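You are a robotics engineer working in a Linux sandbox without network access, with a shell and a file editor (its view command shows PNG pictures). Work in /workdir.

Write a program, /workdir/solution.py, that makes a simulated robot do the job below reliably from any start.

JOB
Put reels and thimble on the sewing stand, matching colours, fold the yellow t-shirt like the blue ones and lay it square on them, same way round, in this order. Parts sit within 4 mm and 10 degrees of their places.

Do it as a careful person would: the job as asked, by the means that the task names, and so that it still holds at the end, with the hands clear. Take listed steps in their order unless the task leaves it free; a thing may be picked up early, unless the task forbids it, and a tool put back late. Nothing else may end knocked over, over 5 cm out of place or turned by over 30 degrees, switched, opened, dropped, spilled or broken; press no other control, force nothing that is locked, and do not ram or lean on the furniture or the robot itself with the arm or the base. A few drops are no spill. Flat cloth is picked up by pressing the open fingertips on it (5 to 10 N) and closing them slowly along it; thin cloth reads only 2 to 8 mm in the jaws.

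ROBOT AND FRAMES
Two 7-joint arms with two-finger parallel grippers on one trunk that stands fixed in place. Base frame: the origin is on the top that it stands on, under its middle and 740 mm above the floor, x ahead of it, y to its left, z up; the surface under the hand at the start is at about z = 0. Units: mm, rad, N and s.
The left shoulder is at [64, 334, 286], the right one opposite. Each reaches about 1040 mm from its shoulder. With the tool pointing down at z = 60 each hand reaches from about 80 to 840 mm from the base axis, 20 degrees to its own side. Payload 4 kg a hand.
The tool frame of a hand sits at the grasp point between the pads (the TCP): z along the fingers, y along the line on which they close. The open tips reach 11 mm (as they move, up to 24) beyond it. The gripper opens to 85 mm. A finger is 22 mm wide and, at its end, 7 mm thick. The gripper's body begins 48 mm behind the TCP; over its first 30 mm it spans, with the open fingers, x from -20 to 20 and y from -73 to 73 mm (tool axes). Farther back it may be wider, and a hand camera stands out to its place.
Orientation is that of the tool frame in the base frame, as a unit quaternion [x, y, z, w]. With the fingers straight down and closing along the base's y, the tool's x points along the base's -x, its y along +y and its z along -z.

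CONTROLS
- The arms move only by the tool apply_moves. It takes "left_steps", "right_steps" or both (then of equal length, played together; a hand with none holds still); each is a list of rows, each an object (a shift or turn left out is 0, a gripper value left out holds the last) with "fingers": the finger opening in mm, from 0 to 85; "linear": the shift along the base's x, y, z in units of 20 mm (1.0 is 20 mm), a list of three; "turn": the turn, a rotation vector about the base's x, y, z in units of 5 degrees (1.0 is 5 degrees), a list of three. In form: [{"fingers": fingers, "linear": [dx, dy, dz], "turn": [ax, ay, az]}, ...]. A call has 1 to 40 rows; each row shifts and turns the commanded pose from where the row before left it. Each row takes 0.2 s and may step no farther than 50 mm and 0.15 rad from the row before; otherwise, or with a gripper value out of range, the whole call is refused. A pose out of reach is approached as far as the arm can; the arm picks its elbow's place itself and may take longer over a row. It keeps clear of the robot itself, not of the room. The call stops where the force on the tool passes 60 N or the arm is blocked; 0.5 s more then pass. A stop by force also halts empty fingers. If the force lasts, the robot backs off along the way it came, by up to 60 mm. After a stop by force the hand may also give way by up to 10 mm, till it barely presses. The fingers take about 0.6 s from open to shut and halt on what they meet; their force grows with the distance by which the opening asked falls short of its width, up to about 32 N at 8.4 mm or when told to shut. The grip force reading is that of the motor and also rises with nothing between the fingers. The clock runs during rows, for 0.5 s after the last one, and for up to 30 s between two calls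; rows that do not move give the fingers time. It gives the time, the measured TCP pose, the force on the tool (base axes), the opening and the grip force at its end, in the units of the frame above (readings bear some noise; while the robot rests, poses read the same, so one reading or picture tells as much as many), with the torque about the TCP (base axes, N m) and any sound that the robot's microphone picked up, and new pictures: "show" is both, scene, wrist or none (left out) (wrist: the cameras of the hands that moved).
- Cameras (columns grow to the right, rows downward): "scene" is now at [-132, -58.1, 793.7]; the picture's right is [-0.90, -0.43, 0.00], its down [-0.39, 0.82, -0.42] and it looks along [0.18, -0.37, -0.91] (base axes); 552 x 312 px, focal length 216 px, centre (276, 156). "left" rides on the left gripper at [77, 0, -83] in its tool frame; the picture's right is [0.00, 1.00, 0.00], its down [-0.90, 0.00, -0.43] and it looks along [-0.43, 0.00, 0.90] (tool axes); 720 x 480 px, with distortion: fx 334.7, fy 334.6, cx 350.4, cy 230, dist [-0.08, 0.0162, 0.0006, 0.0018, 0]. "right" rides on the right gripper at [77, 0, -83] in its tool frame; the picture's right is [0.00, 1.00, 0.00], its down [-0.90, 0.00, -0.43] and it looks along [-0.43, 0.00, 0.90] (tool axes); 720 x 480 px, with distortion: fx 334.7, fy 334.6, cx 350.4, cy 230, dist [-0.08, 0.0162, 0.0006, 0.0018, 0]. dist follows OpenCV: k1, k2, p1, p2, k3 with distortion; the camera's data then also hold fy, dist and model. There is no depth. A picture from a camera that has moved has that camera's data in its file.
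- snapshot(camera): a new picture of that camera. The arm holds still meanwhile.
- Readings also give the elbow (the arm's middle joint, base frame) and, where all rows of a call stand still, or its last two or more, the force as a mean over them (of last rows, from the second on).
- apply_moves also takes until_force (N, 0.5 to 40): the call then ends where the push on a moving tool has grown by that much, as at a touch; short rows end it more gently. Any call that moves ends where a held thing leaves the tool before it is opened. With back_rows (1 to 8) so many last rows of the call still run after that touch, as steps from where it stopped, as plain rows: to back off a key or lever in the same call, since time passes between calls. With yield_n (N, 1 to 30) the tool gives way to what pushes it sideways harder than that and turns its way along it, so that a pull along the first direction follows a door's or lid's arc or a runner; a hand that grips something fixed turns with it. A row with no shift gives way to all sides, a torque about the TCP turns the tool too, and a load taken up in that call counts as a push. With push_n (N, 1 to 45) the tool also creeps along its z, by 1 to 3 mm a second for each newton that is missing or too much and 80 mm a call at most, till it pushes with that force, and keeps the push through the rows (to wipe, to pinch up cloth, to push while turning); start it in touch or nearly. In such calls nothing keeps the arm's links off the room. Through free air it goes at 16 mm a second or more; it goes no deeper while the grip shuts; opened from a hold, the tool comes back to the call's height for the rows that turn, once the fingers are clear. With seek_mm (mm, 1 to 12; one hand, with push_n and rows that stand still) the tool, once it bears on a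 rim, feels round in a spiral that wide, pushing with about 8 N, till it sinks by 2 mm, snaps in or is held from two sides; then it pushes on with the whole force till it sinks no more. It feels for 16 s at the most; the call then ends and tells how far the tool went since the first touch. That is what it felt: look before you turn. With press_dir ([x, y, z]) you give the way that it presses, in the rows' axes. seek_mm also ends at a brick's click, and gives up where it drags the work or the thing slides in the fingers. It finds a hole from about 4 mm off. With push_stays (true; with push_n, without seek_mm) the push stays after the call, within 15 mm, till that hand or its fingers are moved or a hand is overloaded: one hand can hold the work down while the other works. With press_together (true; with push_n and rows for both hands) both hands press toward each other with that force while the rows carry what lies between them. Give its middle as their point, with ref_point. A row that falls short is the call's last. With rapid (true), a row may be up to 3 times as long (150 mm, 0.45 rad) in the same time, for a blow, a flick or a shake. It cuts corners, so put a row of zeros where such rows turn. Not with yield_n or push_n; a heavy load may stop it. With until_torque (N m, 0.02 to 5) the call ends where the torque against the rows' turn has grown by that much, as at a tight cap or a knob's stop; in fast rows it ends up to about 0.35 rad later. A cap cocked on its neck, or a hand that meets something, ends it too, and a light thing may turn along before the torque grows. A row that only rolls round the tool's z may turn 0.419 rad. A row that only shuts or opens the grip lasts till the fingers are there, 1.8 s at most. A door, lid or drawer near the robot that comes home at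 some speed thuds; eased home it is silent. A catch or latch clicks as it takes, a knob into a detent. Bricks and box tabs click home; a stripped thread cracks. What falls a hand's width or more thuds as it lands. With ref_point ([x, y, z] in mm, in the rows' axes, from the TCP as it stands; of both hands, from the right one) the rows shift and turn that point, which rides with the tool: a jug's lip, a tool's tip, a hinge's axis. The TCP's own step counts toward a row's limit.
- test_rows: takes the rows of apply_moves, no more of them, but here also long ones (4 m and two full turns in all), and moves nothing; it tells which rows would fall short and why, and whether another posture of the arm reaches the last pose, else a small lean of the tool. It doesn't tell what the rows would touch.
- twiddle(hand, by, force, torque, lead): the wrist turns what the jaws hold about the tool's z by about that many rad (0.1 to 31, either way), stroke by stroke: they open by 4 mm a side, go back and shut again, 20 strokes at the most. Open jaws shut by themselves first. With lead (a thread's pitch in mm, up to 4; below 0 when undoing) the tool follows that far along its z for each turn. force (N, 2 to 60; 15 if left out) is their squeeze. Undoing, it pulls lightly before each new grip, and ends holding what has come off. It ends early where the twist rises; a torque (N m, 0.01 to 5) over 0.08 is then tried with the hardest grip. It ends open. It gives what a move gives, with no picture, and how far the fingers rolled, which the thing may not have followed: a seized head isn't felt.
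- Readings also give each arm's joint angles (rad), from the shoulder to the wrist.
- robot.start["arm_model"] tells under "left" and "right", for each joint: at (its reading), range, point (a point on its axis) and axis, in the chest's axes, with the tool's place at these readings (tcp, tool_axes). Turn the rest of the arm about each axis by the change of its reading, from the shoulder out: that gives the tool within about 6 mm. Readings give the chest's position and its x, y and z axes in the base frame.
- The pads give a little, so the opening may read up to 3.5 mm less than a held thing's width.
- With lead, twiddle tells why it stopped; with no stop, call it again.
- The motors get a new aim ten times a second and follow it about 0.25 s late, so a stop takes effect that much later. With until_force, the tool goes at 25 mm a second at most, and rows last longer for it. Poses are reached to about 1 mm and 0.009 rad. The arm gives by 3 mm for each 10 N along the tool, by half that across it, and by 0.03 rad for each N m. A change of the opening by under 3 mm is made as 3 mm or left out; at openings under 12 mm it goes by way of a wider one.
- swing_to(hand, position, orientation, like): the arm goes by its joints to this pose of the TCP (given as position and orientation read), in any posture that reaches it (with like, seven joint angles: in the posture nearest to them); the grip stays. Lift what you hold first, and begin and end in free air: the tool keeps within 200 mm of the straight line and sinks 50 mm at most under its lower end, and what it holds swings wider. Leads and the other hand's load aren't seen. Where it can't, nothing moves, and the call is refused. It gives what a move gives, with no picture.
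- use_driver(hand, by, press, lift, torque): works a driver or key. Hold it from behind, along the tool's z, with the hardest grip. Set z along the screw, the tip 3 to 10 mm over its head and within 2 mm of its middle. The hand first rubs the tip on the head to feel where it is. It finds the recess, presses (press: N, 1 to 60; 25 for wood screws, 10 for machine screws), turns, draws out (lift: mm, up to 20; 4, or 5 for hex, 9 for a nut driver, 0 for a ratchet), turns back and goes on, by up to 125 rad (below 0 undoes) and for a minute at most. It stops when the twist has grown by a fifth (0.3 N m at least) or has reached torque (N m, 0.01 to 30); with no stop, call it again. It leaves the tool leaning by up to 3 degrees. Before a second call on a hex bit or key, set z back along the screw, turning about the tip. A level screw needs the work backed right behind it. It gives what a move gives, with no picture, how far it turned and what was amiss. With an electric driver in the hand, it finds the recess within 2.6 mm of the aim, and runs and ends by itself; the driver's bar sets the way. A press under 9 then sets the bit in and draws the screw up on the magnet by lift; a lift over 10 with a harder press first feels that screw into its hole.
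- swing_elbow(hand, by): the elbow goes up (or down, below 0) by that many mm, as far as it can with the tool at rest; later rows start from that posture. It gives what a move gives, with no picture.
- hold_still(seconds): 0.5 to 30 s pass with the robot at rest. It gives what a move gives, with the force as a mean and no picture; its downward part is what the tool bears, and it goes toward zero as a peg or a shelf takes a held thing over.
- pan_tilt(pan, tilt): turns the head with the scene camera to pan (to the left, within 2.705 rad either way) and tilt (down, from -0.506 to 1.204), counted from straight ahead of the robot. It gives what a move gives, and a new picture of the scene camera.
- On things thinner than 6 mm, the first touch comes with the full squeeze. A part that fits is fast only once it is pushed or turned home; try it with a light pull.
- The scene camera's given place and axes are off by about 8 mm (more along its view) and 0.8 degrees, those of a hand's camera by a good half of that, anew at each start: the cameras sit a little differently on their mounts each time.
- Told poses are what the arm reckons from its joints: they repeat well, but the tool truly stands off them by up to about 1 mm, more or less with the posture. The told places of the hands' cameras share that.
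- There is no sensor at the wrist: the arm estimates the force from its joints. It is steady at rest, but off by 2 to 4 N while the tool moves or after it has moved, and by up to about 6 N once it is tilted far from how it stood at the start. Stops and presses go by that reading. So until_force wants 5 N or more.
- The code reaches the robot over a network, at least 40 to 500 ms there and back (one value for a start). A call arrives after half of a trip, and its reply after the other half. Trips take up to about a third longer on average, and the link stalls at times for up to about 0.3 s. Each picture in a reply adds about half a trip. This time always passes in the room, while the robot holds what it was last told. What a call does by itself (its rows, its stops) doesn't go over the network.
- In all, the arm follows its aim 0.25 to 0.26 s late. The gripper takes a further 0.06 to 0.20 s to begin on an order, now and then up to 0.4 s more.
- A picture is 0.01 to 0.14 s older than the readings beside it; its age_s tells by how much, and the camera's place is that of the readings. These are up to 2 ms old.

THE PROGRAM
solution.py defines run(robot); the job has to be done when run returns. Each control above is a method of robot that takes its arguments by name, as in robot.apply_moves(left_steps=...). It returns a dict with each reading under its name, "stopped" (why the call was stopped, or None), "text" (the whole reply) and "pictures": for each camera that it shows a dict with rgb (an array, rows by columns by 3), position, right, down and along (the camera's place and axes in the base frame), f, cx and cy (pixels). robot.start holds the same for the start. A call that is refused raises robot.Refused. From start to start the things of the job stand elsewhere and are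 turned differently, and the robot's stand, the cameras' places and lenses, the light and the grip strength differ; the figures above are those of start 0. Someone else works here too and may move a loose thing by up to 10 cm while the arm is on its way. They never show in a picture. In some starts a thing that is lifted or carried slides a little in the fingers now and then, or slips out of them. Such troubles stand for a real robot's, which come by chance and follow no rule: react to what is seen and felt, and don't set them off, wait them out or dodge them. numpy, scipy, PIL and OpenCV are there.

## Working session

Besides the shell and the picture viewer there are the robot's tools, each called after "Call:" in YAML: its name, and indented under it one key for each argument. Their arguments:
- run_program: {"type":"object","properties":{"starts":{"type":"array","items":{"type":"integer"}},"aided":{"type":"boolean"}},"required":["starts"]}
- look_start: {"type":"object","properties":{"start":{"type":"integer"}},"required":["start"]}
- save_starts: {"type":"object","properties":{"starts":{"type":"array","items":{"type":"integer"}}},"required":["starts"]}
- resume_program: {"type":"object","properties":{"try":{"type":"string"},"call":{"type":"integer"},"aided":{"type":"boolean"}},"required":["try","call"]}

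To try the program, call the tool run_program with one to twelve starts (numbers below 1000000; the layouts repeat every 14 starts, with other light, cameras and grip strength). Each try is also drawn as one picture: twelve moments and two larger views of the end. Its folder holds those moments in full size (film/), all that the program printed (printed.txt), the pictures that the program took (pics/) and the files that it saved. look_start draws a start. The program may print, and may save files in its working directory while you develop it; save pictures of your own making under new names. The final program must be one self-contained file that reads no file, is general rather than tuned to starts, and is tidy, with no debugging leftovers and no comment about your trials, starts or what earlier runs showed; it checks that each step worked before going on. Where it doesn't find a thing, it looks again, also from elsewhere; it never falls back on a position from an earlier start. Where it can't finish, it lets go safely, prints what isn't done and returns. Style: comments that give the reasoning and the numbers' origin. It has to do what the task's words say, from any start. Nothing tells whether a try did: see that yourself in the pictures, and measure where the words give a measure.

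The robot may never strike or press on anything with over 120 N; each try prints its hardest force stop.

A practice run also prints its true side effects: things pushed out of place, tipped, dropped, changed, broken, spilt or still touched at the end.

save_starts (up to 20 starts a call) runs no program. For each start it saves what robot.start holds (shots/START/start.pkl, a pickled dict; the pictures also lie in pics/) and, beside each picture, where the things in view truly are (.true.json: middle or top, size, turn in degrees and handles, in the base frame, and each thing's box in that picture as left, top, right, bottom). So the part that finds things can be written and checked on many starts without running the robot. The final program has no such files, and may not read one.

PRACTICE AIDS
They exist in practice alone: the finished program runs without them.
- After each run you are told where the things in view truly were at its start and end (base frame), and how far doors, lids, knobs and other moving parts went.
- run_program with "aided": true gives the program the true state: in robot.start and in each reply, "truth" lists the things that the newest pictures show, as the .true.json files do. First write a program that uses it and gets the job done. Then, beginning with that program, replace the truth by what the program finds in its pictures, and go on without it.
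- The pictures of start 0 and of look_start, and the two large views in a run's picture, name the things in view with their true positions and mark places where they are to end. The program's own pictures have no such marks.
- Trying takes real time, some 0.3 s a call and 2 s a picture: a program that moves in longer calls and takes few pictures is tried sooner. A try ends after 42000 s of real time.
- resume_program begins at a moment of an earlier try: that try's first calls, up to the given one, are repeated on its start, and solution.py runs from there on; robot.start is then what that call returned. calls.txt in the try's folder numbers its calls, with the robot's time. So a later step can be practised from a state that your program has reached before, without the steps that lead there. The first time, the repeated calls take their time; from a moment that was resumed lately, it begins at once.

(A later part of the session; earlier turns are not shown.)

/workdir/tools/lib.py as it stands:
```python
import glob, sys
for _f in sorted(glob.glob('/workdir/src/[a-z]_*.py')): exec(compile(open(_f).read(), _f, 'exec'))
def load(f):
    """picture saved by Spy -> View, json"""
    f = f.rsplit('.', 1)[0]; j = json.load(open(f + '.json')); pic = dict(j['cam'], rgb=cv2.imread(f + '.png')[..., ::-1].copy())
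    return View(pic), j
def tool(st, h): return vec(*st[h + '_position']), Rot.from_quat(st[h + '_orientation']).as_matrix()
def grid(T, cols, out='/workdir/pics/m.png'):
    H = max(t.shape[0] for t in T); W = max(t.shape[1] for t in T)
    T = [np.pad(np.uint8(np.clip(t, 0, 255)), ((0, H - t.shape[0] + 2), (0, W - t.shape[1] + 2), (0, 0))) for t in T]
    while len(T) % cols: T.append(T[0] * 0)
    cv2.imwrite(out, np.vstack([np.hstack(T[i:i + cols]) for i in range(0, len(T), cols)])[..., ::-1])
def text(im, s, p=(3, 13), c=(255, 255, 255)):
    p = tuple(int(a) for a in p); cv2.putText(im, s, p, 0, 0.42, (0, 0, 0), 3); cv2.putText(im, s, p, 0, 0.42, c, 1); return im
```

View /workdir/pics/m.png

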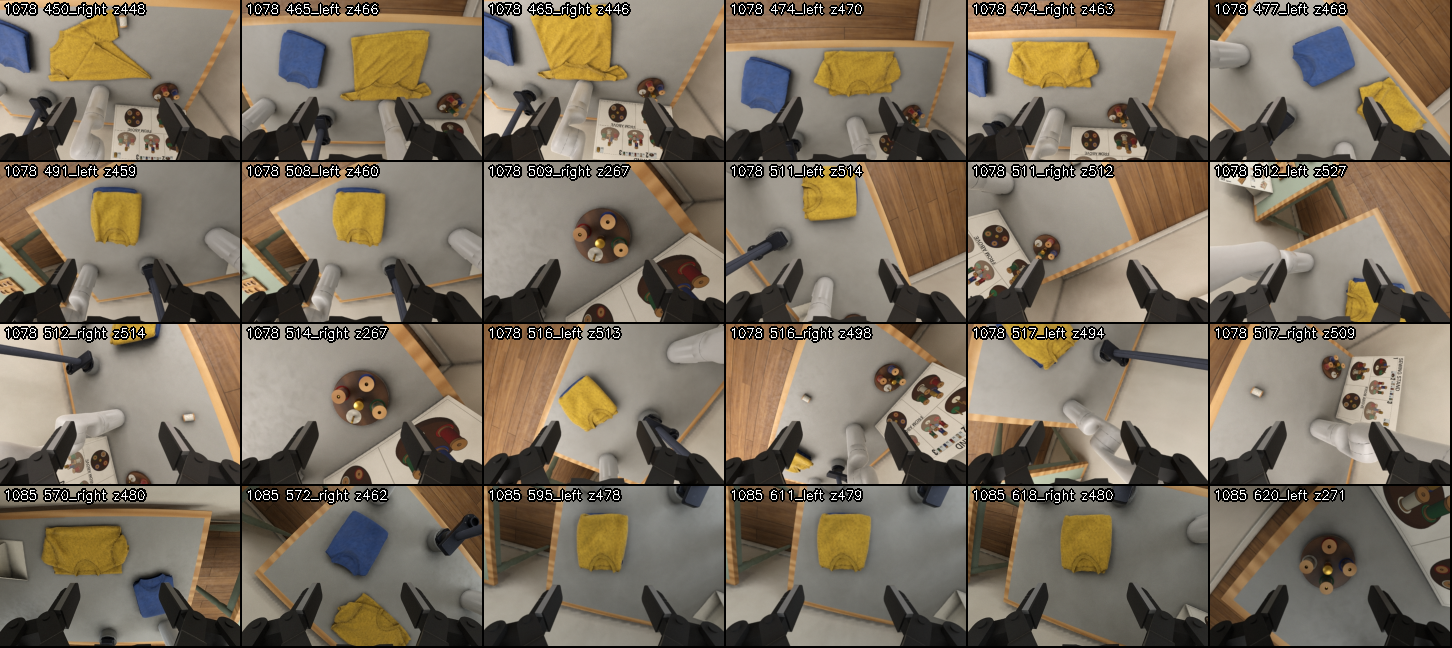

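```bash
cd /workdir && cat src/f_parts.py; ls runs/035_start1078/pics/*.png | xargs -n1 basename | sed 's/.png//' | head -120 | tr '\n' ' '
```

```text
# ---------------------------------------------------------------- reels and thimble

LEANS = (0, -0.2, 0.2, -0.35, 0.4, 0.55, 0.7)   # close to its own foot an arm can only come in leaning
# A quarter turn that starts at this lean keeps both camera and wrist 30 mm over the top.
TIPPING_LEAN = -0.6
CARRY = POST_TOP + 22               # height of a carried part's foot; it may slide 20 mm in the fingers


def grip_reach(height, lean):
    """How far beyond the TCP a part's middle sits when the 22 mm wide fingertips stay 2.5 mm over its foot."""
    return finger_reach(25) - (height / 2 - 2.5 - 11 * np.sin(abs(lean))) / np.cos(lean)


def best_yaw(body, hand, centre, lean, reach, fingers):
    """The cost of the easiest way round to hold a round part at a place, and that grip."""
    keys = [Key(centre, leaning(yaw, lean), fingers, EXACT, reach) for yaw in YAWS]
    return cheapest((grip_cost(body, hand, key), key) for key in keys)


def held_pose(view, R, part):
    """Where a part sits in the fingers, which let it slide and swing only in their own plane."""
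    def poses(trials):
        return (part.centre + trials[:, :1] * R[:, 0] + trials[:, 1:2] * R[:, 2],
                Rot.from_rotvec(trials[:, 2:] * R[:, 1]).apply(part.axis))

    def score(trials):
        doubt = 0.012 if part.name == "thimble" else 0.002  # the gleam on brass has edges of its own
        return (edge_strength(view, part_edges(view, part.name, *poses(trials), 0.9), True)
                - doubt * np.minimum(norm(trials * (1, 1, 30)), 12))

    trials = combinations(np.arange(-8, 8.1, 0.7), np.arange(-4, 18.1, 0.7), np.arange(-0.36, 0.37, 0.06))
    best = climb(score, trials[score(trials).argmax()], (1, 1, 0.07))[0]
    return Part(part.name, *(a[0] for a in poses(best[None])))


class Sewing:
    """Puts each reel on the pin of its colour, then the thimble on the post."""

    def __init__(self, scene, views):
        self.scene, self.body, self.table = scene, scene.body, scene.table
        self.stand = find_stand(views, self.table)
        self.glimpsed = [p.centre for p in upright_parts(views, self.table)]
        self.parts, self.lost = {}, {}
        self.hand = self.origin = self.width = None

    # ---- knowing where things are

    def name_parts(self):
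        """The survey shows the reels from above and to 1 cm; their threads need a closer look from aside."""
        def off_stand(point):
            return norm(at(point - self.stand.middle)) > STAND_RADIUS + 8

        while self.glimpsed:
            spot = self.glimpsed.pop()
            if off_stand(spot) and all(norm(p.centre - spot) > 18 for p in self.parts.values()):
                found = upright_parts([self.scene.look_at(spot, 0.5, 290)], self.table, spot)
                self.parts.update((p.name, p) for p in found if p.name != "reel" and off_stand(p.centre))

    def note_room(self, wanted=None):
        things = [(*p.centre[:2], size(p.name)[0] / 2, size(p.name)[1]) for p in self.parts.values() if p.name != wanted]
        things += [(*seat[:2], REEL_RADIUS, DECK + REEL_HEIGHT) for seat in self.stand.seats.values()]
        things += [(*self.stand.middle[:2], r, z) for r, z in ((STAND_RADIUS, DECK), (THIMBLE_RADIUS, POST_TOP + 5))]
        self.body.room.things["sewing"] = things

    def goal(self, name):
        """The middle of a part in its place; the thimble hangs on the post 6 mm under the post's top."""
        if name == "thimble":
            return at(self.stand.middle, POST_TOP - 6)
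        return self.stand.seats[name] + REEL_HEIGHT / 2 * UP

    def missing(self, variant):
        """Finds the stand anew and gives the parts that are not in their places on it."""
        self.stand = self.stand or find_stand(self.scene.survey(variant), self.table)
        if self.stand:
            view = self.scene.look_at(self.stand.middle, 0.22, 260)
            self.stand = find_stand([view], self.table, self.stand.middle) or stand_again(view, self.stand)
        if not self.stand:
            raise Trouble("the stand is not to be seen")
        self.note_room()
        names = []
        for name in (*THREADS, "thimble"):
            part = part_again(view, Part(name, self.goal(name), UP))
            top, kind = (ring(6, 9), YELLOW) if name == "thimble" else (ring(9, REEL_HEIGHT / 2), WOOD | BROWN)
            if not part or norm(part.centre - self.goal(name)) > 4 or share([view], part.centre + top, kind) < 0.7:
                names.append(name)
        return names

    def search(self, name, variant):
        """Finds a part anew in whatever pose it lies: about where it was lost, else anywhere on the top."""
        def spots():
            if name in self.lost:
                yield self.lost.pop(name)
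            yield from peaks(*likely_poses(self.scene.survey(variant), self.table, self.stand, name), 0.12, 150)[:3]

        for spot in spots():
            for _ in range(2):  # far off the middle of the pictures the pose is too rough
                views = [self.scene.look_at(at(spot, 15), 0.5, 280)]
                views.append(self.scene.look_at(at(spot, 15), 0.5, 280, bearing(views[0].eye - spot[:3]) + vec(2, -2)))
                part = stray_part(views, self.table, self.stand, name, spot)
                if not part or norm(part.centre[:2] - spot[:2]) < 90:
                    break
                spot = part.centre
            if part:
                return self.way_round(part) if name == "thimble" else part
        raise Trouble(f"the {name} part is not to be seen")

    def way_round(self, thimble):
        """Points the thimble's axis to its dome: the other end shows its dark inside."""
        def light(end):
            spot = thimble.centre + THIMBLE_HEIGHT / 2 * end
            view = self.scene.look_at(spot, 0.2, 200) if end[2] > 0.7 else self.scene.look_at(spot, 0.75, 220, [bearing(end)])
            disc = spot + np.vstack([ring(2), ring(5)]) @ facing(view, spot, end)
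            return np.median(sample(view.colour, view.project(disc))[:, 2])

        # From above, the dome is at least as bright as the top, and the inside half as bright at most.
        other = np.log(0.7) if thimble.axis[2] > 0.7 else light(-thimble.axis)
        return thimble._replace(axis=thimble.axis * np.sign(light(thimble.axis) - other))

    # ---- handling

    def holding(self):
        return abs(self.body.opening(self.hand) + 2 - self.width) < 4  # the pads give by about 2 mm

    def pick(self, part, take):
        """Takes a part up after a last look from just above; gives it as it sits in the tool frame."""
        body, hand = self.body, self.hand
        view = self.scene.look_from(hand, take._replace(p=take.p + 70 * UP), take._replace(p=take.p + 45 * UP))
        seen = part_again(view, part)
        if not seen or (part.name in THREADS and thread_colour(view, seen) not in (None, part.name)):
            raise Trouble(f"the {part.name} part is not where it was")
        way = seen.centre - body.position(hand, take.reach)
        body.shift({hand: at(way)})
        body.shift({hand: way[2] * UP}, step=5, until_force=10)
        self.width, R = extent(part, take.R[:, 1]), body.axes(hand)
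        if norm(body.position(hand, take.reach) - seen.centre) > 5:
            raise Trouble("the fingers met something on their way down")
        body.grip([hand], self.width - 10)
        if not self.holding():
            raise Trouble(f"the {part.name} part is not in the fingers")
        held = Part(part.name, (seen.centre - body.position(hand)) @ R * (1, 0, 1), part.axis @ R)
        self.origin = Key(body.position(hand), R, take.fingers, EXACT)
        body.shift({hand: (CARRY + extent(part, UP) / 2 - seen.centre[2]) * UP}, step=30)
        return held

    def set_down(self, put):
        body, hand = self.body, self.hand
        over = put._replace(fingers=None)
        body.travel(hand, over._replace(p=put.p + CARRY * UP), over._replace(p=put.p + 22 * UP))
        body.shift({hand: (put.p - body.position(hand, put.reach))[2] * UP}, step=4, until_force=7)
        self.let_go(put.fingers)

    def let_go(self, opening):
        body, hand = self.body, self.hand
        body.grip([hand], *np.minimum((body.opening(hand) + 5, opening), 85))
        self.origin = None
        body.shift({hand: max(140 - body.position(hand)[2], 1) * UP}, step=25)

    def tip(self, part):
        """Turns a fallen part toward upright by a quarter; from a cramped place it is only moved into the open."""
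        body, plans = self.body, []
        for hand in HANDS:
            for quarter, yaw in enumerate(bearing(part.axis) + YAWS[::4]):
                turns = part.axis[2] < -0.7 or quarter == 0 or (quarter == 2 and part.name in THREADS)
                for lean in LEANS + (TIPPING_LEAN,) * int(turns):
                    R = leaning(yaw, lean)
                    take = Key(part.centre, R, extent(part, R[:, 1]) + 14, EXACT, grip_reach(extent(part, UP), lean))
                    plans.append((grip_cost(body, hand, take) + (lean != TIPPING_LEAN) * (1 + abs(lean)), hand, lean, quarter, take))
        _, self.hand, lean, quarter, take = cheapest(plans)
        spot = self.scene.open_spot(self.hand, part.centre)
        if lean == TIPPING_LEAN:
            height = sum(size(part.name)) - extent(part, UP)
            take = take._replace(reach=max(take.reach, grip_reach(height, lean + np.pi / 2)))
            put = best_yaw(body, self.hand, at(spot, height / 2), lean + np.pi / 2, take.reach, take.fingers)[1]
        else:
            put = best_yaw(body, self.hand, at(spot, extent(part, UP) / 2), TIPPING_LEAN, take.reach, take.fingers)[1]
            put = put._replace(R=leaning(bearing(put.R[:, 0]) + quarter * np.pi / 2, lean))
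        body.make_way(self.hand, [take, put])
        self.pick(part, take)
        self.set_down(put)

    def seat(self, part):
        """Takes an upright part to its place."""
        body, (width, height), plans = self.body, size(part.name), []
        for lean in LEANS:
            for hand in sorted(HANDS, key=lambda h: norm(body.arm[h].shoulder - self.stand.middle)):
                if not plans or cheapest(plans)[0] > 0.25 + 3 * lean ** 2:
                    cost, take = best_yaw(body, hand, part.centre, lean, grip_reach(height, lean), width + 22)
                    more, put = best_yaw(body, hand, self.goal(part.name), lean, take.reach, width + 12)
                    plans.append((cost + more + 3 * lean ** 2, hand, take, put))
        _, self.hand, take, put = cheapest(plans)
        body.make_way(self.hand, [take, put])
        held = self.pick(part, take)
        body.travel(self.hand, put._replace(p=at(put.p, CARRY + height / 2), fingers=None))
        for _ in range(4):
            held, home = self.insert(held)
            if home:
                return self.let_go(put.fingers)
            body.shift({self.hand: 15 * UP})
        raise Trouble(f"the {part.name} part does not go onto its place")

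    def insert(self, held):
        """One go from just over the place.  Part and stand are measured in one picture, so its errors cancel."""
        body, hand, name = self.body, self.hand, held.name
        view, tcp, R = self.scene.eyes.look(hand), body.position(hand), body.axes(hand)
        (width, height), top = size(name), POST_TOP if name == "thimble" else PIN_TOP
        part = held_pose(view, R, Part(name, tcp + R @ held.centre, R @ held.axis))
        held = Part(name, (part.centre - tcp) @ R, part.axis @ R)
        if not self.holding() or (name in THREADS and thread_colour(view, part) not in (None, name)):
            raise Trouble(f"the fingers do not hold the {name} part")
        view.cover(part.centre + np.vstack([ring(width / 2 + 1, z) for z in (-height / 2, height)]))
        stand = stand_again(view, self.stand)
        if not stand:
            raise Trouble("the stand is not where it was")
        self.stand, depth = stand, top + height / 2 - self.goal(name)[2]

        def way():
            return self.goal(name) - body.position(hand) - body.axes(hand) @ held.centre

        R = Rot.from_rotvec(np.cross(part.axis, UP)).as_matrix() @ R
        body.move({hand: Key(self.goal(name) + (depth + 5) * UP - R @ held.centre, R, None, EXACT)}, step=15)
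        body.shift({hand: at(way())})
        body.shift({hand: (way()[2] - 1) * UP}, step=4, until_force=7)
        log('   DOWN', way())
        if -way()[2] > depth / 2 and self.holding():
            body.play({hand: [{}] * 2}, push_n=9, seek_mm=4, press_dir=[0, 0, -1])
            log('   SEEK', way())
        return held, -way()[2] < depth / 2  # from half way on it can only slide home

    def fetch(self, name, variant):
        """One step for a part: onto the stand if it is upright, else toward upright.  Tells whether it is on."""
        self.note_room(name)
        part = self.parts.pop(name, None) or self.search(name, variant)
        if part.axis[2] > 0.7 and norm(part.centre - self.goal(name)) < 4:
            return True
        try:
            (self.seat if part.axis[2] > 0.7 else self.tip)(part)
        except Trouble:
            if self.origin and self.holding():
                self.body.unjam()
                self.set_down(self.origin)
            else:
                self.let_go(self.body.opening(self.hand) + 5)
            raise
        finally:
            self.lost[name] = self.body.position(self.hand)
        return part.axis[2] > 0.7

    def run(self, doubt=False):
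        """Gives the parts that are not in their places at the end.  In doubt, it first looks which are."""
        names, doubt, checked = [*THREADS, "thimble"], doubt or not self.stand, False
        tries = dict.fromkeys(names, 0)
        for step in range(24):
            try:
                self.body.unjam()
                if doubt:
                    names, doubt, checked = self.missing(step), False, True
                self.name_parts()
                name = next((name for name in names if tries[name] < 7), None)
                if not name and checked:
                    break
                doubt, checked = not name, False
                if name:
                    tries[name] += 1
                    if self.fetch(name, tries[name]):
                        names.remove(name)
            except Trouble as trouble:
                log('   TROUBLE', trouble)
                doubt = True
        return names
000_left 000_right 000_scene 001_scene 002_scene 003_scene 007_left 007_right 008_left 008_right 010_left 010_right 013_right 014_right 016_right 017_right 026_right 033_right 041_right 049_right 057_right 065_right 069_right 071_right 074_right 077_left 077_right 078_left 078_right 079_right 083_right 087_right 092_right 095_right 097_left 097_right 098_left 098_right 099_right 102_right 103_right 107_right 108_right 112_right 117_right 120_left 120_right 122_left 122_right 123_right 126_right 134_right 138_left 138_right 139_left 139_right 146_left 148_left 153_right 154_left 154_right 155_left 155_right 158_left 163_left 167_right 168_left 168_right 169_left 169_right 170_right 173_right 174_right 177_right 178_right 182_right 186_right 190_right 196_right 202_right 204_left 206_left 206_right 216_left 216_right 221_left 221_right 231_left 231_right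 232_left 232_right 243_left 243_right 248_left 248_right 258_left 258_right 269_left 269_right 277_left 277_right 287_left 287_right 304_left 304_right 312_left 312_right 321_left 321_right 329_left 329_right 339_left 339_right 350_left 350_right 357_left 357_right 368_left 368_right 369_left 
```

```bash
cd /workdir && cat src/d_find.py src/e_scene.py
```

```text
# ---------------------------------------------------------------- finding things

def share(views, points, allowed):
    """Which share of each set of points has an allowed kind, over the pictures that show them."""
    hits = seen = 0
    for view in views:
        kind = view.shows(view.project(points))
        hits, seen = hits + (kind & allowed > 0), seen + (kind > 0)
    return ((hits + 0.004) / (seen + 0.01)).mean(-1)  # a hidden point counts 0.4


def edge_strength(view, curves, in_hand=False):
    """Mean contrast across the edges of each trial; `curves` is trials by edges by points by 3."""
    uv = view.project(curves)
    across = unit(np.gradient(uv, axis=-2))[..., ::-1] * (-1.2, 1.2)
    step = norm(sample(view.colour, uv + across) - sample(view.colour, uv - across))
    return np.where(view.shows(uv) | in_hand, step / (step + 0.4), 0.15).mean((-1, -2))


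CLEAR_EDGES = 0.34  # between a part that is there (0.38 and more) and chance edges (0.3 at most)


def peaks(poses, scores, least, apart):
    """The best poses that score enough and lie apart."""
    found = []
    for k in np.argsort(-scores)[:np.count_nonzero(scores > least)]:
        if all(norm(poses[k, :2] - pose[:2]) > apart for pose in found):
            found.append(poses[k])
    return found


def nearest_views(views, point, count=1):
    """The pictures that show most of a spot's surroundings, from nearest."""
    return sorted(views, key=lambda v: norm(v.eye - point) / v.focal[0] / share([v], point + ring(20), ANY) ** 3)[:count]


class Table:
    """The grey top inside its wooden rim, and how far the room is open beyond it."""

    RIM = 25.0

    def __init__(self, views):
        plan = Plan(views, vec(60, 0), 1400, cell=7.0, z=0.0)
        middle = len(plan.kinds) // 2
        woody = ndimage.binary_dilation(plan.kinds & (WOOD | BROWN))
        self.edges, self.walls = np.zeros((2, 2)), np.zeros((2, 2))
        band = slice(middle - 50, middle + 50)  # the robot's own width is sure to be on the top
        for axis, (wood, seen) in enumerate(((woody, plan.kinds > 0), (woody.T, plan.kinds.T > 0))):
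            lines, ends = (wood & seen)[band].sum(0) / (seen[band].sum(0) + 1), []
            for end, way in enumerate((-1, 1)):
                outward = lines[middle::way]
                edge = np.argmax(outward >= min(0.65, outward.max()))
                # Where the floorboards show well beyond the rim, no wall can be nearer.
                floor = plan.cell * np.argmin(np.append(ndimage.maximum_filter1d(outward[edge:], 3) > 0.35, False))
                self.edges[end, axis] = plan.points[middle, middle, axis] + way * (edge + 0.5) * plan.cell
                self.walls[end, axis] = self.edges[end, axis] + way * (floor if floor > 130 else 2 * self.RIM)
                ends.append(middle + way * edge)
            band = slice(*ends)
        self.middle = at(self.edges.mean(0))

    def inside(self, points):
        """How far within the rim points are."""
        return np.minimum(points[..., :2] - self.edges[0], self.edges[1] - points[..., :2]).min(-1)

    def spots(self, spacing, yaws=(0,), near=None, radius=160, margin=RIM):
        """Poses to try: all over the top, or about a point."""
        low, high = self.edges + vec(-margin, margin)[:, None]
        if near is not None:
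            low, high = np.maximum(low, near[:2] - radius), np.minimum(high, near[:2] + radius)
        return combinations(*(np.arange(a, b, spacing) for a, b in zip(low, high)), yaws)


def on_leaflet(*spots):
    """The leaflet is an A3 sheet that leans back by 27 degrees; spots count from the middle of its foot."""
    return np.array([(along, 0.45 * up, 0.89 * up) for along, up in spots])


LEAFLET_PICTURES = on_leaflet((-135, 50), (-98, 30), (-60, 50), (65, 68), (100, 35), (135, 68), (-160, 172), (-110, 172))
LEAFLET_PAPER = on_leaflet((-185, 40), (-175, 110), (-15, 30), (20, 30), (0, 110), (175, 30), (180, 110),
                           (-175, 235), (-67, 225), (68, 225), (100, 283))
LEAFLET_BULK = np.vstack([on_leaflet((-215, 0), (215, 0), (-215, 305), (215, 305)), [(-215, 195, 0), (215, 195, 0)]])


def find_leaflet(views, table):
    """Where the leaflet stands, from its dark pictures on blank paper, or None."""
    def score(poses):
        return (share(views, placed(LEAFLET_PICTURES, poses), BROWN | DARK | RED | GREEN)
                * share(views, placed(LEAFLET_PAPER, poses), GREY)
                * (table.inside(placed(LEAFLET_BULK, poses)).min(-1) > -60))

    poses = table.spots(28, np.arange(0, 6.28, 0.2))
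    facing = norm(placed(-Y, poses) - table.middle) < norm(placed(Y, poses) - table.middle)
    poses = poses[facing]
    fits = [climb(score, pose, (30, 30, 0.2)) for pose in poses[np.argsort(-score(poses))[:8]]]
    pose, value = max(fits, key=lambda fit: fit[1])
    return pose if value > 0.5 else None


PILE_HEIGHT = 42.0                                  # two folded shirts
THREADS = {"red": RED, "green": GREEN, "blue": BLUE, "white": GREY}
DECK, PIN_TOP, POST_TOP = 16.0, 53.0, 62.0          # heights on the stand
STAND_RADIUS, SEAT_RADIUS = 63.6, 18.0
SEATS = ring(43.0, DECK, 4)
STAND_EDGES = np.concatenate([SEATS[:, None] + ring(SEAT_RADIUS, 0, 24), ring(STAND_RADIUS, DECK, 48).reshape(2, 24, 3)])

Stand = namedtuple("Stand", "middle seats")


def find_stand(views, table, near=None):
    """The stand's middle and its seats by colour, or None."""
    deck = np.vstack([ring(20, DECK, 8), ring(59, DECK, 16)])
    poses = table.spots(7, near=near)
    scores = (share(views, placed(deck, poses), BROWN | WOOD)
              - share(views, placed(ring(82, 6, 16), poses), BROWN | WOOD))
    if scores.max() < 0.35:
        return None
    pose = poses[scores.argmax()]
    view, = nearest_views(views, at(pose))
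    poses = pose + combinations(np.arange(-12, 13, 3), np.arange(-12, 13, 3), np.arange(0, 1.57, 0.07))
    inside, around = ((SEATS[:, None] + ring(SEAT_RADIUS + d)).reshape(-1, 3) for d in (-2.5, 2.5))
    scores = share([view], placed(around, poses), BROWN | WOOD) - share([view], placed(inside, poses), BROWN | WOOD)
    pose = climb(lambda p: edge_strength(view, placed(STAND_EDGES, p)), poses[scores.argmax()], (2.5, 2.5, 0.05))[0]
    seats = placed(SEATS, pose)
    fits = np.array([share([view], seats[:, None] + ring(SEAT_RADIUS - 2.5, 0, 24), k) for k in THREADS.values()])
    order = linear_sum_assignment(-fits)[1]
    if np.sort(fits[range(4), order])[1] < 0.2:  # reels hide half of a seat; three colours settle the fourth
        return None
    return Stand(at(pose, DECK), dict(zip(THREADS, seats[order])))


def stand_again(view, stand):
    """The stand as a close picture shows it, partly hidden by the hand, or None if it has left its place."""
    seats = np.array(list(stand.seats.values())) - at(stand.middle)
    edges = placed(STAND_EDGES, (0, 0, bearing(seats[0])))
    pose = climb(lambda p: edge_strength(view, placed(edges, p)), at(stand.middle), (3, 3, 0.03))[0]
    inside, around = (view.shows(view.project(placed(ring(STAND_RADIUS + d, z, 48), pose)))
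                      for d, z in ((-1.5, DECK), (10, DECK / 2)))
    rim = [np.count_nonzero(kind & (BROWN | WOOD)) / (np.count_nonzero(kind) + 1) for kind in (inside, around)]
    if rim[0] - rim[1] < 0.4:
        return None
    return Stand(at(pose, DECK), dict(zip(stand.seats, placed(seats, pose))))


REEL_RADIUS, REEL_HEIGHT, THREAD_RADIUS, HOLE_RADIUS = 14.1, 38.0, 12.0, 3.1
THIMBLE_RADIUS, THIMBLE_HEIGHT, ROUNDING = 9.6, 23.0, 4.3

# A reel, named by its colour, or the thimble; the thimble's axis points to its dome.
Part = namedtuple("Part", "name centre axis")


def size(name):
    """Width and height of a part."""
    return (2 * THIMBLE_RADIUS, THIMBLE_HEIGHT) if name == "thimble" else (2 * REEL_RADIUS, REEL_HEIGHT)


def extent(part, direction):
    return size(part.name)[int(abs(part.axis @ direction) > 0.7)]


def facing(view, centres, axes):
    """For each pose of a round part: the direction to its front as the camera sees it, to its side, and its axis."""
    side = unit(np.cross(axes, view.eye - centres))
    return np.stack([np.cross(side, axes), side, axes + 0 * side], -2)


def part_edges(view, name, centres, axes, sweep=1.45):
    """The edges that a part shows in each of several like poses, `sweep` rad to either side of its front."""
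    look = np.mean((unit(view.eye - centres) * axes).sum(1))
    half = np.array([toward(a) for a in np.linspace(-sweep, sweep, 14)])
    if name == "thimble":
        # The top is a flat ring with a rounded shoulder; its outline is the ring's, grown by the rounding.
        outward = np.outer(half[:, 0], (-look, 0, np.sqrt(1 - look ** 2))) + np.outer(half[:, 1], Y)
        top, foot = (THIMBLE_HEIGHT / 2 - ROUNDING) * UP, -THIMBLE_HEIGHT / 2 * UP
        edges = [top + (THIMBLE_RADIUS - ROUNDING) * unit(outward * (1, 1, 0)) + ROUNDING * outward,
                 foot + np.sign(look) * THIMBLE_RADIUS * half]
        edges += [s * THIMBLE_RADIUS * Y + np.linspace(foot, top, 14) for s in (1, -1)]
    else:
        end = np.sign(look) * REEL_HEIGHT / 2 * UP
        edges = [s * r * half + end for s in (1, -1) for r in (REEL_RADIUS, HOLE_RADIUS)]
        edges += [REEL_RADIUS * half - end, REEL_RADIUS * half + 0.84 * end, THREAD_RADIUS * half - 0.84 * end]
        edges += [s * THREAD_RADIUS * Y + np.linspace(-0.5 * end, 0.2 * end, 14) for s in (1, -1)]
    edges = edges if sweep > 1 else edges[:-2]
    return centres[:, None, None] + np.array(edges) @ facing(view, centres, axes)[:, None]


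def thread_colour(view, part):
    """The colour of a reel's thread, or None where the flange hides too much of it."""
    look = part.axis @ unit(view.eye - part.centre)
    front = np.array([THREAD_RADIUS * toward(a) + z * UP for a in (-0.5, 0, 0.5) for z in (-9, -5, -1, 3)])
    points = part.centre + front @ facing(view, part.centre, np.sign(look) * part.axis)
    shares = {name: share([view], points, kind | DARK * (kind == GREY)) for name, kind in THREADS.items()}
    shares["white"] -= 0.35  # shade and blur make any thread look greyer than it is
    name = max(shares, key=shares.get)
    return name if shares[name] > 0.4 and abs(look) < 0.94 else None


def in_cloth(view, point):
    """Brass has the shirt's colour, but the thimble's patch is under 600 square mm."""
    labels = ndimage.label(view.kinds == YELLOW)[0]
    label = sample(np.float32(labels), np.round(view.project(point + ring(4)))).max()
    return np.count_nonzero(labels == label) * (norm(view.eye - point) / view.focal[0]) ** 2 > 1800


def part_again(view, part):
    """The part where a picture shows it, within some 8 mm of where it was, or None."""
    centre, strength = climb(lambda c: edge_strength(view, part_edges(view, part.name, c, part.axis[None])),
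                             part.centre, (5, 5, 0))
    return part._replace(centre=centre) if strength > CLEAR_EDGES else None


def upright_parts(views, table, near=None):
    """The reels and the thimble that stand on the top."""
    poses, found = table.spots(4, near=near), []
    for name, kind, z, inner, outer, height in (("reel", WOOD | BROWN, REEL_HEIGHT, 9, 20, REEL_HEIGHT),
                                                ("thimble", YELLOW, 12, 5, 24, THIMBLE_HEIGHT)):
        likely = poses[share(views, placed([(inner, 0, z)], poses), kind) > 0.45]
        scores = (share(views, placed(ring(inner, z), likely), kind)
                  - 1.3 * share(views, placed(ring(outer, z, 16), likely), kind | WOOD))
        for pose in peaks(likely, scores, 0.45, 24):
            for view in nearest_views(views, at(pose, z), 2):
                part = part_again(view, Part(name, at(pose, height / 2), UP))
                if part and (name == "reel" or not in_cloth(view, part.centre)):
                    found.append(part._replace(name=thread_colour(view, part) or name) if name == "reel" else part)
                    break
    return found


def part_colours(view, name, centres, axis):
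    """How well the colours at and around each of these places fit a part with this axis."""
    width, height = size(name)
    look = np.mean(unit(view.eye - centres) @ axis)
    front = np.array([toward(a) for a in (-0.9, -0.3, 0.3, 0.9)])

    def found(points, kind):
        return share([view], centres[:, None] + np.vstack(points) @ facing(view, centres, np.sign(look) * axis), kind)

    beside = [(0, side * (width / 2 + 5), z * height) for side in (1, -1) for z in (-0.45, 0, 0.45)]
    if name == "thimble":
        return found([6 * front + z * UP for z in (-8, 0, 8)], YELLOW) * (1 - found(beside, YELLOW))
    thread = found([THREAD_RADIUS * front + z * UP for z in (-10, -3, 4)], THREADS[name] | DARK * (name == "white"))
    flanges = found([13 * front + z * UP for z in (-17.5, 17.5)] + [ring(9, height / 2, 8)], WOOD)
    return thread * flanges * (1 - found(beside, WOOD))


def likely_poses(views, table, stand, name, near=None):
    """Poses (x, y, z, yaw, pitch) in which a part may have come to rest, and how well the colours fit each."""
    width, height = size(name)
    trials, scores = [np.zeros((0, 5))], [np.zeros(0)]
    for floor in (0, DECK, 25, PILE_HEIGHT):
        spots = table.spots(3.5, near=near, radius=250) + (floor + width / 2) * UP
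        on_stand = norm(spots[:, :2] - stand.middle[:2]) < STAND_RADIUS
        spots = spots[(on_stand == (floor == DECK)) & (table.inside(spots) > 0)]
        if len(spots):
            kind = YELLOW if name == "thimble" else WOOD
            about = spots[:, None] + ring(0.4 * height, 0, 20)
            spots = spots[np.any([view.shows(view.project(about)) & kind for view in views], (0, 2))]
        # The template depends on the direction of view, so it is made anew for each square of 100 mm.
        squares = np.unique(spots // 100, axis=0, return_inverse=True)[1].ravel()
        for centres in (spots[squares == k] for k in np.unique(squares)):
            best = nearest_views(views, centres.mean(0), 2)
            for yaw, pitch in [(0, np.pi / 2)] + [(yaw, 0) for yaw in np.arange(12) * np.pi / 12]:
                middles = centres + (pitch > 0) * (height - width) / 2 * UP
                trials.append(np.column_stack([middles, np.tile((yaw, pitch), (len(middles), 1))]))
                scores.append(np.mean([part_colours(v, name, middles, pointing(yaw, pitch)) for v in best], 0))
    return np.vstack(trials), np.hstack(scores)


def stray_part(views, table, stand, name, near):
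    """A part in any pose on the top, the stand or the shirts, from close pictures of two sides; or None."""
    def edges(poses):
        axes = pointing(poses[:, 3], poses[:, 4])
        return np.mean([edge_strength(v, part_edges(v, name, poses[:, :3], axes)) for v in views], 0)

    poses, scores = likely_poses(views, table, stand, name, near)
    best, most = None, 0.33
    for peak in peaks(poses, scores, 0.15, 20)[:5]:
        about = np.flatnonzero(norm(poses[:, :2] - peak[:2]) < 12)
        about = about[np.argsort(-scores[about])]
        for k in about[np.sort(np.unique(poses[about, 2:], axis=0, return_index=True)[1])][:26]:
            if scores[k] > 0.6 * scores[about[0]]:
                pose, strength = climb(edges, poses[k], (3, 3, 3 * (poses[k, 2] > 36), 0.13 * (poses[k, 4] == 0), 0))
                part = Part(name, pose[:3], pointing(*pose[3:]))
                if strength > most and (not in_cloth(views[0], part.centre) if name == "thimble"
                                        else name in [thread_colour(v, part) for v in views]):
                    best, most = part, strength
    return best


# ---------------------------------------------------------------- the survey

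YAWS = np.arange(16) * np.pi / 8
DOWN = tool_axes(-UP, X)
CAMERA = vec(77, 0, -83)    # a hand camera's place in its tool frame


def leaning(yaw, lean=0.0):
    """Fingers down with the camera toward `yaw`; a lean swings the fingers to the camera's side and lifts it."""
    return turn(UP, yaw) @ turn(Y, -lean) @ DOWN


def viewpoint(spot, R, angle, distance, fingers=None):
    """The hand's place from which its camera sees a spot this far off the fingers' direction."""
    return Key(spot - R @ (CAMERA + distance * vec(-np.sin(angle), 0, np.cos(angle))), R, fingers)


def grip_cost(body, hand, key):
    """How awkward a grip is for the arm, and for the open fingers between other things."""
    q, cost = body.posture(hand, key, rounds=6)
    cost += 2 * sum(norm(p - key.p) < 60 for p in body.missed[hand])
    pads = key.p + np.outer((0.5, -0.5), (key.fingers + 8) * key.R[:, 1])
    return cost + 0.01 * q[6] ** 2 + 0.005 * (np.maximum(22 - body.room.gap(pads), 0) ** 2).sum()


class Scene:
    """The robot with what it knows of the top and the larger things on it."""

    def __init__(self, robot):
        self.body = Body(robot)
        self.eyes = Eyes(self.body)
        self.table, self.cloth = None, {}

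    def explore(self):
        """Finds the top with the head alone, so that the hands know where they may go to look closer."""
        room = self.body.room
        sweep = [self.eyes.view("scene", self.body.call("pan_tilt", pan=pan, tilt=1.15)["pictures"]["scene"])
                 for pan in (-1.1, 1.1, 0)]
        self.table = Table(sweep)
        room.low, room.high = self.table.walls
        views = self.survey()
        # The head sees the far edge up to 3 cm off, and a wall may stand behind it.
        self.table = Table(sweep + views + self.overlook((self.table.edges[1, 0] - 130) * X))
        room.low, room.high = self.table.walls
        leaflet = find_leaflet(sweep + views, self.table)
        if leaflet is not None:
            # Its print shows a stand and reels, so it is masked in every picture.
            self.eyes.leaflet = placed(LEAFLET_BULK, leaflet)
            rows = ((25, 30, 75), (75, 35, 170), (150, 50, 270))  # from the foot: distance, radius, height
            room.things["leaflet"] = [(*placed((along, back, 0), leaflet)[:2], radius, height)
                                      for back, radius, height in rows for along in range(-180, 181, 45)]
            for view in views:
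                view.cover(self.eyes.leaflet)
        self.note_cloth(views)
        return views

    def survey(self, variant=0):
        """Pictures of the whole top from four places along it; each variant looks from other sides."""
        (_, right), (front, left) = self.table.edges
        x = np.clip(front - 110, 330, 400) - (0, 50, 50, -60)[variant % 4]
        stations = np.linspace(left - 190, right + 190, 4)
        views = []
        for ys in (stations[1::2], stations[::2]):
            yaw = (0, 1.1, -1.1, 0)[variant % 4]
            lean = 0.45 - np.arctan2(x + CAMERA[0] - self.table.middle[0], 500) if yaw == 0 else 0.15
            reply = self.body.move({h: Key(vec(x, y, 420), leaning(yaw, lean), 85) for h, y in zip(HANDS, ys)},
                                   show="wrist")
            views += [self.eyes.view(h, reply["pictures"][h]) for h in HANDS]
        return views

    def note_cloth(self, views):
        """Tells the planner where the shirts lie."""
        plan = Plan(views, self.table.middle, np.ptp(self.table.edges, axis=0) / 2, cell=6.0, z=20.0)
        for name, kind, height in (("pile", BLUE, 45), ("shirt", YELLOW, 65)):
            patch = plan.patch(plan.kinds == kind)
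            if patch.any():
                rim = plan.contour(patch)[::4]
                self.cloth[name] = rim.mean(0)
                self.body.room.things[name] = [(*(p + 12 * unit(rim.mean(0) - p))[:2], 15, height) for p in rim]

    def open_spot(self, hand, near):
        """A place on the bare top, in easy reach of a hand and not far from a point."""
        spots = self.table.spots(20)
        free = np.minimum(self.body.room.gap(spots), self.table.inside(spots) + 30)
        stretch = np.abs(norm(spots - at(self.body.arm[hand].shoulder)) - 420)
        return spots[np.argmin(0.3 * stretch + 0.05 * norm(spots - near) - np.minimum(free, 110))]

    def look_from(self, hand, *keys):
        return self.eyes.view(hand, self.body.travel(hand, *keys, show="wrist")["pictures"][hand])

    def look_at(self, spot, slant, distance, sides=YAWS, aims=(0.45, 0.15)):
        """A picture of a spot, `slant` rad off the vertical, from as near to one of some sides as an arm can."""
        body, options = self.body, []
        for hand in sorted(HANDS, key=lambda h: norm(body.arm[h].shoulder - spot)):
            if not options or cheapest(options)[0] > 0.6:
                # The other arm can swing aside, but its shoulder stays.
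                other = body.balls(OTHER[hand], body.posture(OTHER[hand], body.rest(OTHER[hand], 0.9))[0])
                for yaw in sides[0] + YAWS[::2]:
                    for R, angle in zip((leaning(yaw, aims[0] - slant), leaning(yaw + np.pi, aims[1] + slant)), aims):
                        # Where the hand has to lean, it is placed anew so that the spot stays in the picture.
                        q, cost = body.posture(hand, viewpoint(spot, R, angle, distance), other=other, rounds=8)
                        key = viewpoint(spot, body.arm[hand].pose(q)[1], angle, distance, 85)
                        cost += grip_cost(body, hand, key) + 0.5 * np.abs(wrap(yaw - vec(*sides))).min() ** 2
                        options.append((cost + 0.02 * norm(turn_between(body.axes(hand), R)), hand, key))
        _, hand, key = cheapest(options)
        body.make_way(hand, [key])
        view = self.look_from(hand, key)
        if norm(body.axes(hand)[:, 2] - key.R[:, 2]) > 0.2:
            body.missed[hand].append(key.p)
            raise Trouble(f"the {hand} hand had to lean so far that its picture is cut off")
        return view

    def overlook(self, spot):
        """A picture from each hand; together they show 48 by 100 cm about a spot, clear of the fingers."""
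        lean = max(spot[0] + 260 - self.body.room.high[0], 0) / 490    # upright, a hand takes up 26 cm beyond the spot
        keys = {h: viewpoint(at(spot) + SIDE[h] * 140 * Y, leaning(0, lean), 0.33, 490, 85) for h in HANDS}
        reply = self.body.move(keys, show="wrist")
        return [self.eyes.view(h, reply["pictures"][h]) for h in HANDS]
```

```bash
cd /workdir && cat > tools/picrange.py <<'E'
"""picrange.py DIR FROM TO [cols] : hand pictures of a try"""
exec(open('/workdir/tools/lib.py').read())
T=[]; cols=int(sys.argv[4]) if len(sys.argv)>4 else 5; w=1440//cols
for f in sorted(glob.glob(f'/workdir/runs/{sys.argv[1]}/pics/*.png')):
    n=f.split('/')[-1][:-4]
    if 'scene' in f or not int(sys.argv[2])<=int(n[:3])<=int(sys.argv[3]): continue
    im = cv2.resize(cv2.imread(f)[..., ::-1], (w,w*2//3), interpolation=cv2.INTER_AREA).copy(); j=json.load(open(f[:-4]+'.json'))
    T.append(text(im, n+' %d %d %d'%tuple(j['position'])))
grid(T,cols)
E
python3 tools/picrange.py 035_start1078 57 134 5
```

```text
(no output)
```

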